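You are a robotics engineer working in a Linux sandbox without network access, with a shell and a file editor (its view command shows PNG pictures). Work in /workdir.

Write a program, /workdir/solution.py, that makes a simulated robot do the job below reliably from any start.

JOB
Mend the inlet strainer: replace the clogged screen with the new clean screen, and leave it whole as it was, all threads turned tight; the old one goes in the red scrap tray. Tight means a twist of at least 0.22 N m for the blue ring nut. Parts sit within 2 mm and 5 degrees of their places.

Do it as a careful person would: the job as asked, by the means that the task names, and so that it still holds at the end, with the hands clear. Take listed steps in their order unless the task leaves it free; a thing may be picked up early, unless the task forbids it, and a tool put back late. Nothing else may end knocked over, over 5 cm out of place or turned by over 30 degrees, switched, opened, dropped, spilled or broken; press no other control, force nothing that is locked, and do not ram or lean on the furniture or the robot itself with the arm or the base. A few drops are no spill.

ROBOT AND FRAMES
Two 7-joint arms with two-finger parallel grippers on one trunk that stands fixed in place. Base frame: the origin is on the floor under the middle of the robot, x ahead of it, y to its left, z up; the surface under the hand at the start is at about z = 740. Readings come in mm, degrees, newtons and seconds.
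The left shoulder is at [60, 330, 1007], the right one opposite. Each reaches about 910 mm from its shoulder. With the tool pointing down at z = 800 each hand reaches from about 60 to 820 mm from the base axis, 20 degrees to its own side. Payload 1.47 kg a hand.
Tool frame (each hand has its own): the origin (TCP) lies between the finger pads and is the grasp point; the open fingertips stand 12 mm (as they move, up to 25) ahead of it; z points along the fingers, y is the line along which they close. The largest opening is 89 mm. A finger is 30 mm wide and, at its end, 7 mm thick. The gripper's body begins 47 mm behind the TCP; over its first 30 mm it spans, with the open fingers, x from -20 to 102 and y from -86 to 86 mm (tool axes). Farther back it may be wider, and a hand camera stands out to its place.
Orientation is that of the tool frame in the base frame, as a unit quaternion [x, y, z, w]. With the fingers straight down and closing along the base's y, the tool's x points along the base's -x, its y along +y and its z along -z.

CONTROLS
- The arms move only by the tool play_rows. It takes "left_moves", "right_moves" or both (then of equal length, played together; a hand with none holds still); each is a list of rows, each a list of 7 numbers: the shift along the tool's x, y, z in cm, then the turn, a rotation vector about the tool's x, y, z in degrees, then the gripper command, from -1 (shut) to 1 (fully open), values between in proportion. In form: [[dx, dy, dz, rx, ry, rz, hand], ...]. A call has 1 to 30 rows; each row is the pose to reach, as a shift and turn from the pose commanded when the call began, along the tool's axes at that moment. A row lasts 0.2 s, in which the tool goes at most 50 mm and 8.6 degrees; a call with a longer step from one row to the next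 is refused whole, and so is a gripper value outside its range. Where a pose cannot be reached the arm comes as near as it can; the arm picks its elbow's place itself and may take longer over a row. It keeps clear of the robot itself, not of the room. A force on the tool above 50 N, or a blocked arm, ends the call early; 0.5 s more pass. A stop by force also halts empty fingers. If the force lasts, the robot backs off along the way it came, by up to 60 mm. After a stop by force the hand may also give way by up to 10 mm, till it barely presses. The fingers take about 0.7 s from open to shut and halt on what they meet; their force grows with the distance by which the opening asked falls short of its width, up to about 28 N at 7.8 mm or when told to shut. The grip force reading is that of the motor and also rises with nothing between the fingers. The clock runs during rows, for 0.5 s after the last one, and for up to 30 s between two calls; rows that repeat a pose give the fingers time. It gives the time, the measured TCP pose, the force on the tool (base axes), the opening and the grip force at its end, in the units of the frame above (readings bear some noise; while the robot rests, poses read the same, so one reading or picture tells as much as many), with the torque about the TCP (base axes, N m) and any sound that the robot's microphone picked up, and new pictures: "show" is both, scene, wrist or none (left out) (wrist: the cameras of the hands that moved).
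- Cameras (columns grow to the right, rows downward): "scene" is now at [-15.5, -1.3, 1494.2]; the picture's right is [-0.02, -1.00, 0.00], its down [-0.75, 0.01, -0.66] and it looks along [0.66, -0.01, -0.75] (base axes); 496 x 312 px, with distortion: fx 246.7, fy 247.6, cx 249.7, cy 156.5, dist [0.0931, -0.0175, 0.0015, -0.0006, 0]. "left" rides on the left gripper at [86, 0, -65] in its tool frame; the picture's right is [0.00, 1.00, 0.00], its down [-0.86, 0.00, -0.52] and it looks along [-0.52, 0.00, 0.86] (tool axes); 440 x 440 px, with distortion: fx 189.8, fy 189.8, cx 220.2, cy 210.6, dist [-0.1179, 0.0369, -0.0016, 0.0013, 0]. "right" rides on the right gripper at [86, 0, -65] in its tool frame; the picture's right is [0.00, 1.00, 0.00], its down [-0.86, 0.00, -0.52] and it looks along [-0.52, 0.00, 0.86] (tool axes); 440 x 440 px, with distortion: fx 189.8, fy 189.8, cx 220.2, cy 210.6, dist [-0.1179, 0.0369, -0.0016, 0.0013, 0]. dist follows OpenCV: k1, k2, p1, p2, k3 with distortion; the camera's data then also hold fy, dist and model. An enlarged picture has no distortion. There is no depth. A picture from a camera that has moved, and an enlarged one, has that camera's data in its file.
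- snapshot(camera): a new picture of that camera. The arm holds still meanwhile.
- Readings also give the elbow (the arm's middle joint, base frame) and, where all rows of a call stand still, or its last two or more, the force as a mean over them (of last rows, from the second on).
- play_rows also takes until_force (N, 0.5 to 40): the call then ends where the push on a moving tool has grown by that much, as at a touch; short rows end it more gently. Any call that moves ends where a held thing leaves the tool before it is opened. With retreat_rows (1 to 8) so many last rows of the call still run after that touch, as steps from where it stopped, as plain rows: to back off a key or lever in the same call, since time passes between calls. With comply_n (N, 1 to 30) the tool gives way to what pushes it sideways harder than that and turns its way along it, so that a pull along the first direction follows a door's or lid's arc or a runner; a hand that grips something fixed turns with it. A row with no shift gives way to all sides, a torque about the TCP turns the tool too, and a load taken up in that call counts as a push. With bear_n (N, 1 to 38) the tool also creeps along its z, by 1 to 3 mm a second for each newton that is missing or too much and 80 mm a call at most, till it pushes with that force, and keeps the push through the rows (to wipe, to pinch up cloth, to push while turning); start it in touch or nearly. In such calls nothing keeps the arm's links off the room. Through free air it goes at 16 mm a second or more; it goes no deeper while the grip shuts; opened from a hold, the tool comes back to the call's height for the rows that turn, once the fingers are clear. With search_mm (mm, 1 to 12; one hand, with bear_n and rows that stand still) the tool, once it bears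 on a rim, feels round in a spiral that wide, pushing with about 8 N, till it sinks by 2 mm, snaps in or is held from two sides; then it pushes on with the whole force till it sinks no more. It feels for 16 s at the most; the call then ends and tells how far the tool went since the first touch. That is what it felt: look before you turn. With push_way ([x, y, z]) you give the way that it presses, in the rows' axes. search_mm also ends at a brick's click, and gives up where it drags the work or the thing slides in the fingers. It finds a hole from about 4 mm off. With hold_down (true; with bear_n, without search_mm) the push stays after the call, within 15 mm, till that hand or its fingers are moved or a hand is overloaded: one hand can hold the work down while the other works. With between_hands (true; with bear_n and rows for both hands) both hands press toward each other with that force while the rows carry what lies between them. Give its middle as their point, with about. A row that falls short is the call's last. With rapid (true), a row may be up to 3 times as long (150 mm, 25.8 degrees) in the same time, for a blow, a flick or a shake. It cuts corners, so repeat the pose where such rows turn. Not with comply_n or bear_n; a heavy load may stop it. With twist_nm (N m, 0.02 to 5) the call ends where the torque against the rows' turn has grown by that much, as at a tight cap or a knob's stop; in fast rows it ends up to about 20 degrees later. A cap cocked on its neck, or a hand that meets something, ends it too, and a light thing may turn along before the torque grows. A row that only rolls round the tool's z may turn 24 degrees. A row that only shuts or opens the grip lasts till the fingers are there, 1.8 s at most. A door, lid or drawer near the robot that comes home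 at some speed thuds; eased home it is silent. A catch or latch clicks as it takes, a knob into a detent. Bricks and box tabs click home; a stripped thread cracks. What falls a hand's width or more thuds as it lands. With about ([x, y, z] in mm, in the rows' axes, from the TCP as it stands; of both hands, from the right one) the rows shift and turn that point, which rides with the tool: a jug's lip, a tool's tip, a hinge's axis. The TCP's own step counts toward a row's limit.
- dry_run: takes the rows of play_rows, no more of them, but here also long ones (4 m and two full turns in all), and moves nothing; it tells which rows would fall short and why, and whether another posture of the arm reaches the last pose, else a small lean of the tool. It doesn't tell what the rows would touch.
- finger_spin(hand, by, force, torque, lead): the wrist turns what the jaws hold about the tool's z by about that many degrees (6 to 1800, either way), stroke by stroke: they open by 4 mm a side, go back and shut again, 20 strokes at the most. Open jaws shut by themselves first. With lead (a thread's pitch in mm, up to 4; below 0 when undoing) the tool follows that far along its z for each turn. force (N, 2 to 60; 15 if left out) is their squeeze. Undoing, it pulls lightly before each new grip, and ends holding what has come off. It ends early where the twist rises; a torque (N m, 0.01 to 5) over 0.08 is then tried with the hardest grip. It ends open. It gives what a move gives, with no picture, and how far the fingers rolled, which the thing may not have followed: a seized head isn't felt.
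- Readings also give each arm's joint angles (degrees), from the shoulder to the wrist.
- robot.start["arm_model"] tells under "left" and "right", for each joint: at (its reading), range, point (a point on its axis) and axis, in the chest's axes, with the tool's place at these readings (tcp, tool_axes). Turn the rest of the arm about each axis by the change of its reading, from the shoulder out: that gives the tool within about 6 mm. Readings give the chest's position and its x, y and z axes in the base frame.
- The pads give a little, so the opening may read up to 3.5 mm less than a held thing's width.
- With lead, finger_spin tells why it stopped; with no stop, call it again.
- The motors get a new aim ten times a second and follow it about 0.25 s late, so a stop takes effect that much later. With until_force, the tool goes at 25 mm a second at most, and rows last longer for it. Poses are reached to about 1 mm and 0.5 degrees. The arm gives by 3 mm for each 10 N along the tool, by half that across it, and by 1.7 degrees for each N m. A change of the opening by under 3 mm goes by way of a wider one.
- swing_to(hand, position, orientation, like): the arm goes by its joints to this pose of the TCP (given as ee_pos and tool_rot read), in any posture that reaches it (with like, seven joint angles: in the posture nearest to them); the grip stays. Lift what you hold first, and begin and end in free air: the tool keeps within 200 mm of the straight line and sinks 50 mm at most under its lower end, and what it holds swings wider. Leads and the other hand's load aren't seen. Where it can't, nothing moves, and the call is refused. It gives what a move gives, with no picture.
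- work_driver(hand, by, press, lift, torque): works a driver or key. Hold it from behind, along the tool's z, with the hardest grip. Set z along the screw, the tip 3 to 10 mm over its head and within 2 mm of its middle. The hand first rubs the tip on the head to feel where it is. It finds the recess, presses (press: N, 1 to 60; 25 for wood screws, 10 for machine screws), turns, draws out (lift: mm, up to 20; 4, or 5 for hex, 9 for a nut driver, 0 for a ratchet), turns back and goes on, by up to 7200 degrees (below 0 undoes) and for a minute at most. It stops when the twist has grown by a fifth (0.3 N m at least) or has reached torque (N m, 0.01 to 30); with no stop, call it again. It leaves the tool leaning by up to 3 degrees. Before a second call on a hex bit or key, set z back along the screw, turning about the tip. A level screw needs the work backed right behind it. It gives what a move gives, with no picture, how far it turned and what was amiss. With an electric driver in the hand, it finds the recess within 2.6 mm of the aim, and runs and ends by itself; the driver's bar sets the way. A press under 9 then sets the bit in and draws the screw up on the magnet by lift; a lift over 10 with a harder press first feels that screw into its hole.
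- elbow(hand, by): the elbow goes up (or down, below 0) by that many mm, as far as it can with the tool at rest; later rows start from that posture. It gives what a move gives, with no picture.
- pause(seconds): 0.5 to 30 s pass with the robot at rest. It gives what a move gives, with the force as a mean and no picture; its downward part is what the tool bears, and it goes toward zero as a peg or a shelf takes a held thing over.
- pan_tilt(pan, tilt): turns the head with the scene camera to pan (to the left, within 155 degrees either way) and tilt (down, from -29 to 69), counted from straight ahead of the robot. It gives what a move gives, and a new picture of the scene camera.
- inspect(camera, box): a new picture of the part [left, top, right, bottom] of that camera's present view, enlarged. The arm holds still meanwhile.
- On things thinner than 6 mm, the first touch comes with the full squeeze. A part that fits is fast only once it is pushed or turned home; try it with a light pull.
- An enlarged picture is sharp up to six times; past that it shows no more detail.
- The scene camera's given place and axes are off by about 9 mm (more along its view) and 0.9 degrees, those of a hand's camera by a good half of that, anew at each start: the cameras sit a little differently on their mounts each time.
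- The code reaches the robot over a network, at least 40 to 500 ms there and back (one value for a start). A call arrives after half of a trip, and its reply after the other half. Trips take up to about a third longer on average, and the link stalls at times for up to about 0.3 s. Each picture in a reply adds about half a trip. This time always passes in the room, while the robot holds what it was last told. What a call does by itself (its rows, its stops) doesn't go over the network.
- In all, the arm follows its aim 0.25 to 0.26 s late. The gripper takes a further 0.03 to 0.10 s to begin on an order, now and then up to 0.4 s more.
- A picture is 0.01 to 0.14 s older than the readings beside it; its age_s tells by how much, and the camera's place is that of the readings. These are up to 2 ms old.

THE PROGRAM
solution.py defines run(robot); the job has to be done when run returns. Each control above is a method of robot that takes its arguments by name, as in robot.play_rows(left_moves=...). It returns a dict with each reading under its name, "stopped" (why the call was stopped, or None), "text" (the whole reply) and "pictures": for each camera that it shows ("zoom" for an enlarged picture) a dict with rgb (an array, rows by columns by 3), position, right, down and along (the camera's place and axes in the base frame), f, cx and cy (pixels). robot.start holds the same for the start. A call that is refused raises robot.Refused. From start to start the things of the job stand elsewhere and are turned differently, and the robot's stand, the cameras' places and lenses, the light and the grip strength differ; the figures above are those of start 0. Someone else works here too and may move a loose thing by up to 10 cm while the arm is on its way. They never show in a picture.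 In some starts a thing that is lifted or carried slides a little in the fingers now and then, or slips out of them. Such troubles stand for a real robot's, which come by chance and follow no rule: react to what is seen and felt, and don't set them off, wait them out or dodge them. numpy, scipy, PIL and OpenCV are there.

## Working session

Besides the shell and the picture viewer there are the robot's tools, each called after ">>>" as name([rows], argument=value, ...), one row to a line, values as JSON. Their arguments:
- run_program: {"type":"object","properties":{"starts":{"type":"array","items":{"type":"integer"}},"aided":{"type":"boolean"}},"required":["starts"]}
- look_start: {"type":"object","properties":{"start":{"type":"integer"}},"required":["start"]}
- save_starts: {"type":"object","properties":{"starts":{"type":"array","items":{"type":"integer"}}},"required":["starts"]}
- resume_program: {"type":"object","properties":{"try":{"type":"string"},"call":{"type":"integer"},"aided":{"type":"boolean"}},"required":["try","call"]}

Start 0 reads:
time_s: 0.0
left_ee_pos: [425.0, 323.5, 1065.4]
left_tool_rot: [0.0, 1.0, 0.0, 0.0]
left_ft_force: [0.1, -0.6, 0.5]
left_ft_torque: [0.04, 0.02, 0.0]
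left_gripper_width: 88.8
left_gripper_force: 0.1
left_joint angles: [92.5, -61.5, -52.4, 118.1, -46.0, 104.4, -133.7]
left_elbow: [112.4, 570.3, 1175.2]
right_ee_pos: [452.2, -98.7, 1042.0]
right_tool_rot: [0.001, 1.0, -0.001, 0.002]
right_ft_force: [0.0, 0.3, -0.1]
right_ft_torque: [0.01, -0.01, 0.0]
right_gripper_width: 88.3
right_gripper_force: 0.0
right_joint angles: [32.1, -4.7, -1.4, 109.9, -0.3, 74.7, -149.2]
right_elbow: [82.8, -315.9, 1303.4]
chest position: [0.1, 0.2, 1006.9]
chest axes: [[1.0, -0.0002, 0.0], [0.0002, 1.0, 0.0], [0.0, 0.0, 1.0]]
head pan, tilt: [-0.9, 48.8]
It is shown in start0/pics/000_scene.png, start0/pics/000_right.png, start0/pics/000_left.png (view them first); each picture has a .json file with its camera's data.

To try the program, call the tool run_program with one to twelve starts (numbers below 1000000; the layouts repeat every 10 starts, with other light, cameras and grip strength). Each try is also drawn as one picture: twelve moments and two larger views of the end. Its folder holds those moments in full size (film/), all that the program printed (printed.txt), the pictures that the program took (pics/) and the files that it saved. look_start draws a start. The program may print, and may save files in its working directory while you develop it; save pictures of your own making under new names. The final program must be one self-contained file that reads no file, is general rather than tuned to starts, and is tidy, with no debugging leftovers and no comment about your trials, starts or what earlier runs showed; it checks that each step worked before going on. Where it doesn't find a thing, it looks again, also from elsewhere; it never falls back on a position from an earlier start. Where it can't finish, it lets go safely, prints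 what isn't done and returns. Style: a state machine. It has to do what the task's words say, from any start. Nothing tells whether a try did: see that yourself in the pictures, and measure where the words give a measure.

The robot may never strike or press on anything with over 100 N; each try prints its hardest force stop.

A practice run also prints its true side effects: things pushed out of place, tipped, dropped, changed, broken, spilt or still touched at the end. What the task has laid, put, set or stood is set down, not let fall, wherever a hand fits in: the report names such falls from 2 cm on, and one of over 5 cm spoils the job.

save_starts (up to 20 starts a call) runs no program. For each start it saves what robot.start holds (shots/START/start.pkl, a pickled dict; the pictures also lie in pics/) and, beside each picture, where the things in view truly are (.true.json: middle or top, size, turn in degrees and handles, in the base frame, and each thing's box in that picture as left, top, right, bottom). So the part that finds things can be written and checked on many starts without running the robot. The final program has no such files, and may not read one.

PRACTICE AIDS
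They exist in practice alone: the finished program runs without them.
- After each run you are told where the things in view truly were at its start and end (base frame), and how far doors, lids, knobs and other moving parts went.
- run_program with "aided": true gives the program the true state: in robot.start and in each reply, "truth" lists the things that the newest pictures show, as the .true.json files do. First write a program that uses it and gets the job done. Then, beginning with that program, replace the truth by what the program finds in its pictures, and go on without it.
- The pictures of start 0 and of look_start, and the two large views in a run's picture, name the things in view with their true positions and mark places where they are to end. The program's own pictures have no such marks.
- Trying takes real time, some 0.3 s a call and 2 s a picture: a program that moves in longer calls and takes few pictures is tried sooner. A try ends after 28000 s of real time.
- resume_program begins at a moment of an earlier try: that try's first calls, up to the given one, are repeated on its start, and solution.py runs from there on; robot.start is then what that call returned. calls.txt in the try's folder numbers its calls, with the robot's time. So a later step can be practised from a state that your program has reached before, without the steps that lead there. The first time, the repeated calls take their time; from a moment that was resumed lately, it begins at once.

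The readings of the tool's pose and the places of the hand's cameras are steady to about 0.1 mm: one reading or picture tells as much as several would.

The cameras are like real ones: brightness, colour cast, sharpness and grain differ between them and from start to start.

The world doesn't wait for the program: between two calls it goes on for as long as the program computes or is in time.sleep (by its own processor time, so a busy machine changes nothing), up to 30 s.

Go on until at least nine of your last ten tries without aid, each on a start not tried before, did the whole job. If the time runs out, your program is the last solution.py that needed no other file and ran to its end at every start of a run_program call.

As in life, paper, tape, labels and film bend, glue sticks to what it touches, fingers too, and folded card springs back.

```bash
cd /workdir; ls -laR . | head -50; cat start0/pics/*.json; nproc; free -g; python3 -c "import cv2,scipy,numpy;print(cv2.__version__,scipy.__version__,numpy.__version__)"
```

```text
.:
total 16
drwxr-xr-x  4 agent agent 4096 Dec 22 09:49 .
drwxr-xr-x 22 root  root  4096 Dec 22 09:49 ..
drwxr-xr-x  2 agent agent 4096 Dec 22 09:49 pics
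drwxr-xr-x  3 agent agent 4096 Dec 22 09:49 start0

./pics:
total 8
drwxr-xr-x 2 agent agent 4096 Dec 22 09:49 .
drwxr-xr-x 4 agent agent 4096 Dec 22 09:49 ..

./start0:
total 12
drwxr-xr-x 3 agent agent 4096 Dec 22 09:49 .
drwxr-xr-x 4 agent agent 4096 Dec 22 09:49 ..
drwxr-xr-x 2 agent agent 4096 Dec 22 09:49 pics

./start0/pics:
total 628
drwxr-xr-x 2 agent agent   4096 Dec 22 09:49 .
drwxr-xr-x 3 agent agent   4096 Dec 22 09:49 ..
-rw-r--r-- 1 agent agent    274 Jan  1  1970 000_left.json
-rw-r--r-- 1 agent agent 224651 Jan  1  1970 000_left.png
-rw-r--r-- 1 agent agent    272 Jan  1  1970 000_right.json
-rw-r--r-- 1 agent agent 215560 Jan  1  1970 000_right.png
-rw-r--r-- 1 agent agent    272 Jan  1  1970 000_scene.json
-rw-r--r-- 1 agent agent 178500 Jan  1  1970 000_scene.png
{"position": [338.0, 324.0, 1130.8], "right": [0.0006, 1.0, -0.0006], "down": [0.8563, -0.0002, 0.5165], "along": [0.5165, -0.0009, -0.8563], "f": 189.8, "cx": 220.2, "cy": 210.6, "fy": 189.8, "dist": [-0.1179, 0.0369, -0.0016, 0.0013, 0], "model": "radial", "age_s": 0.115}{"position": [366.0, -97.9, 1106.1], "right": [0.0023, 1.0, -0.0016], "down": [0.855, -0.0012, 0.5187], "along": [0.5187, -0.0025, -0.855], "f": 189.8, "cx": 220.2, "cy": 210.6, "fy": 189.8, "dist": [-0.1179, 0.0369, -0.0016, 0.0013, 0], "model": "radial", "age_s": 0.095}{"position": [-15.5, -1.3, 1494.2], "right": [-0.0152, -0.9999, 0.0], "down": [-0.7519, 0.0114, -0.6592], "along": [0.6591, -0.01, -0.752], "f": 246.7, "cx": 249.7, "cy": 156.5, "fy": 247.6, "dist": [0.0931, -0.0175, 0.0015, -0.0006, 0], "model": "radial", "age_s": 0.101}2
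               total        used        free      shared  buff/cache   available
Mem:               3           0           3           0           0           3
Swap:              0           0           0
4.12.0 1.16.1 2.3.5
```

View /workdir/start0/pics/000_scene.png

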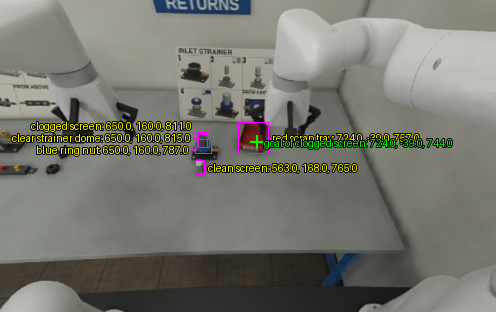

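View /workdir/start0/pics/000_right.png

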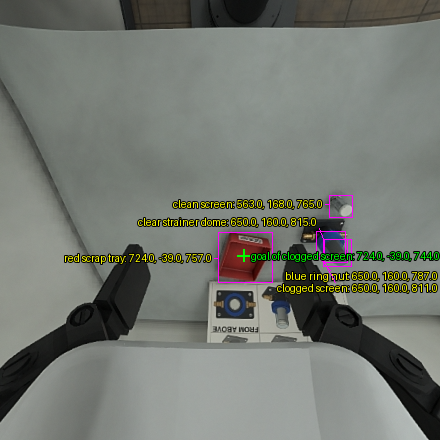

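View /workdir/start0/pics/000_left.png

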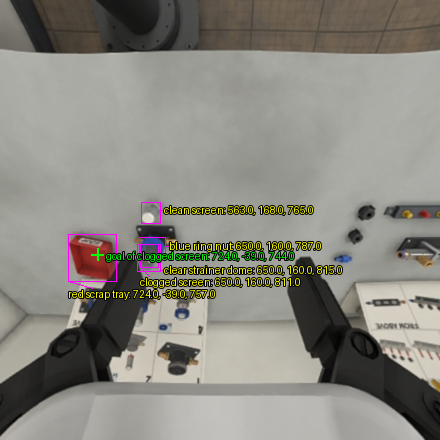

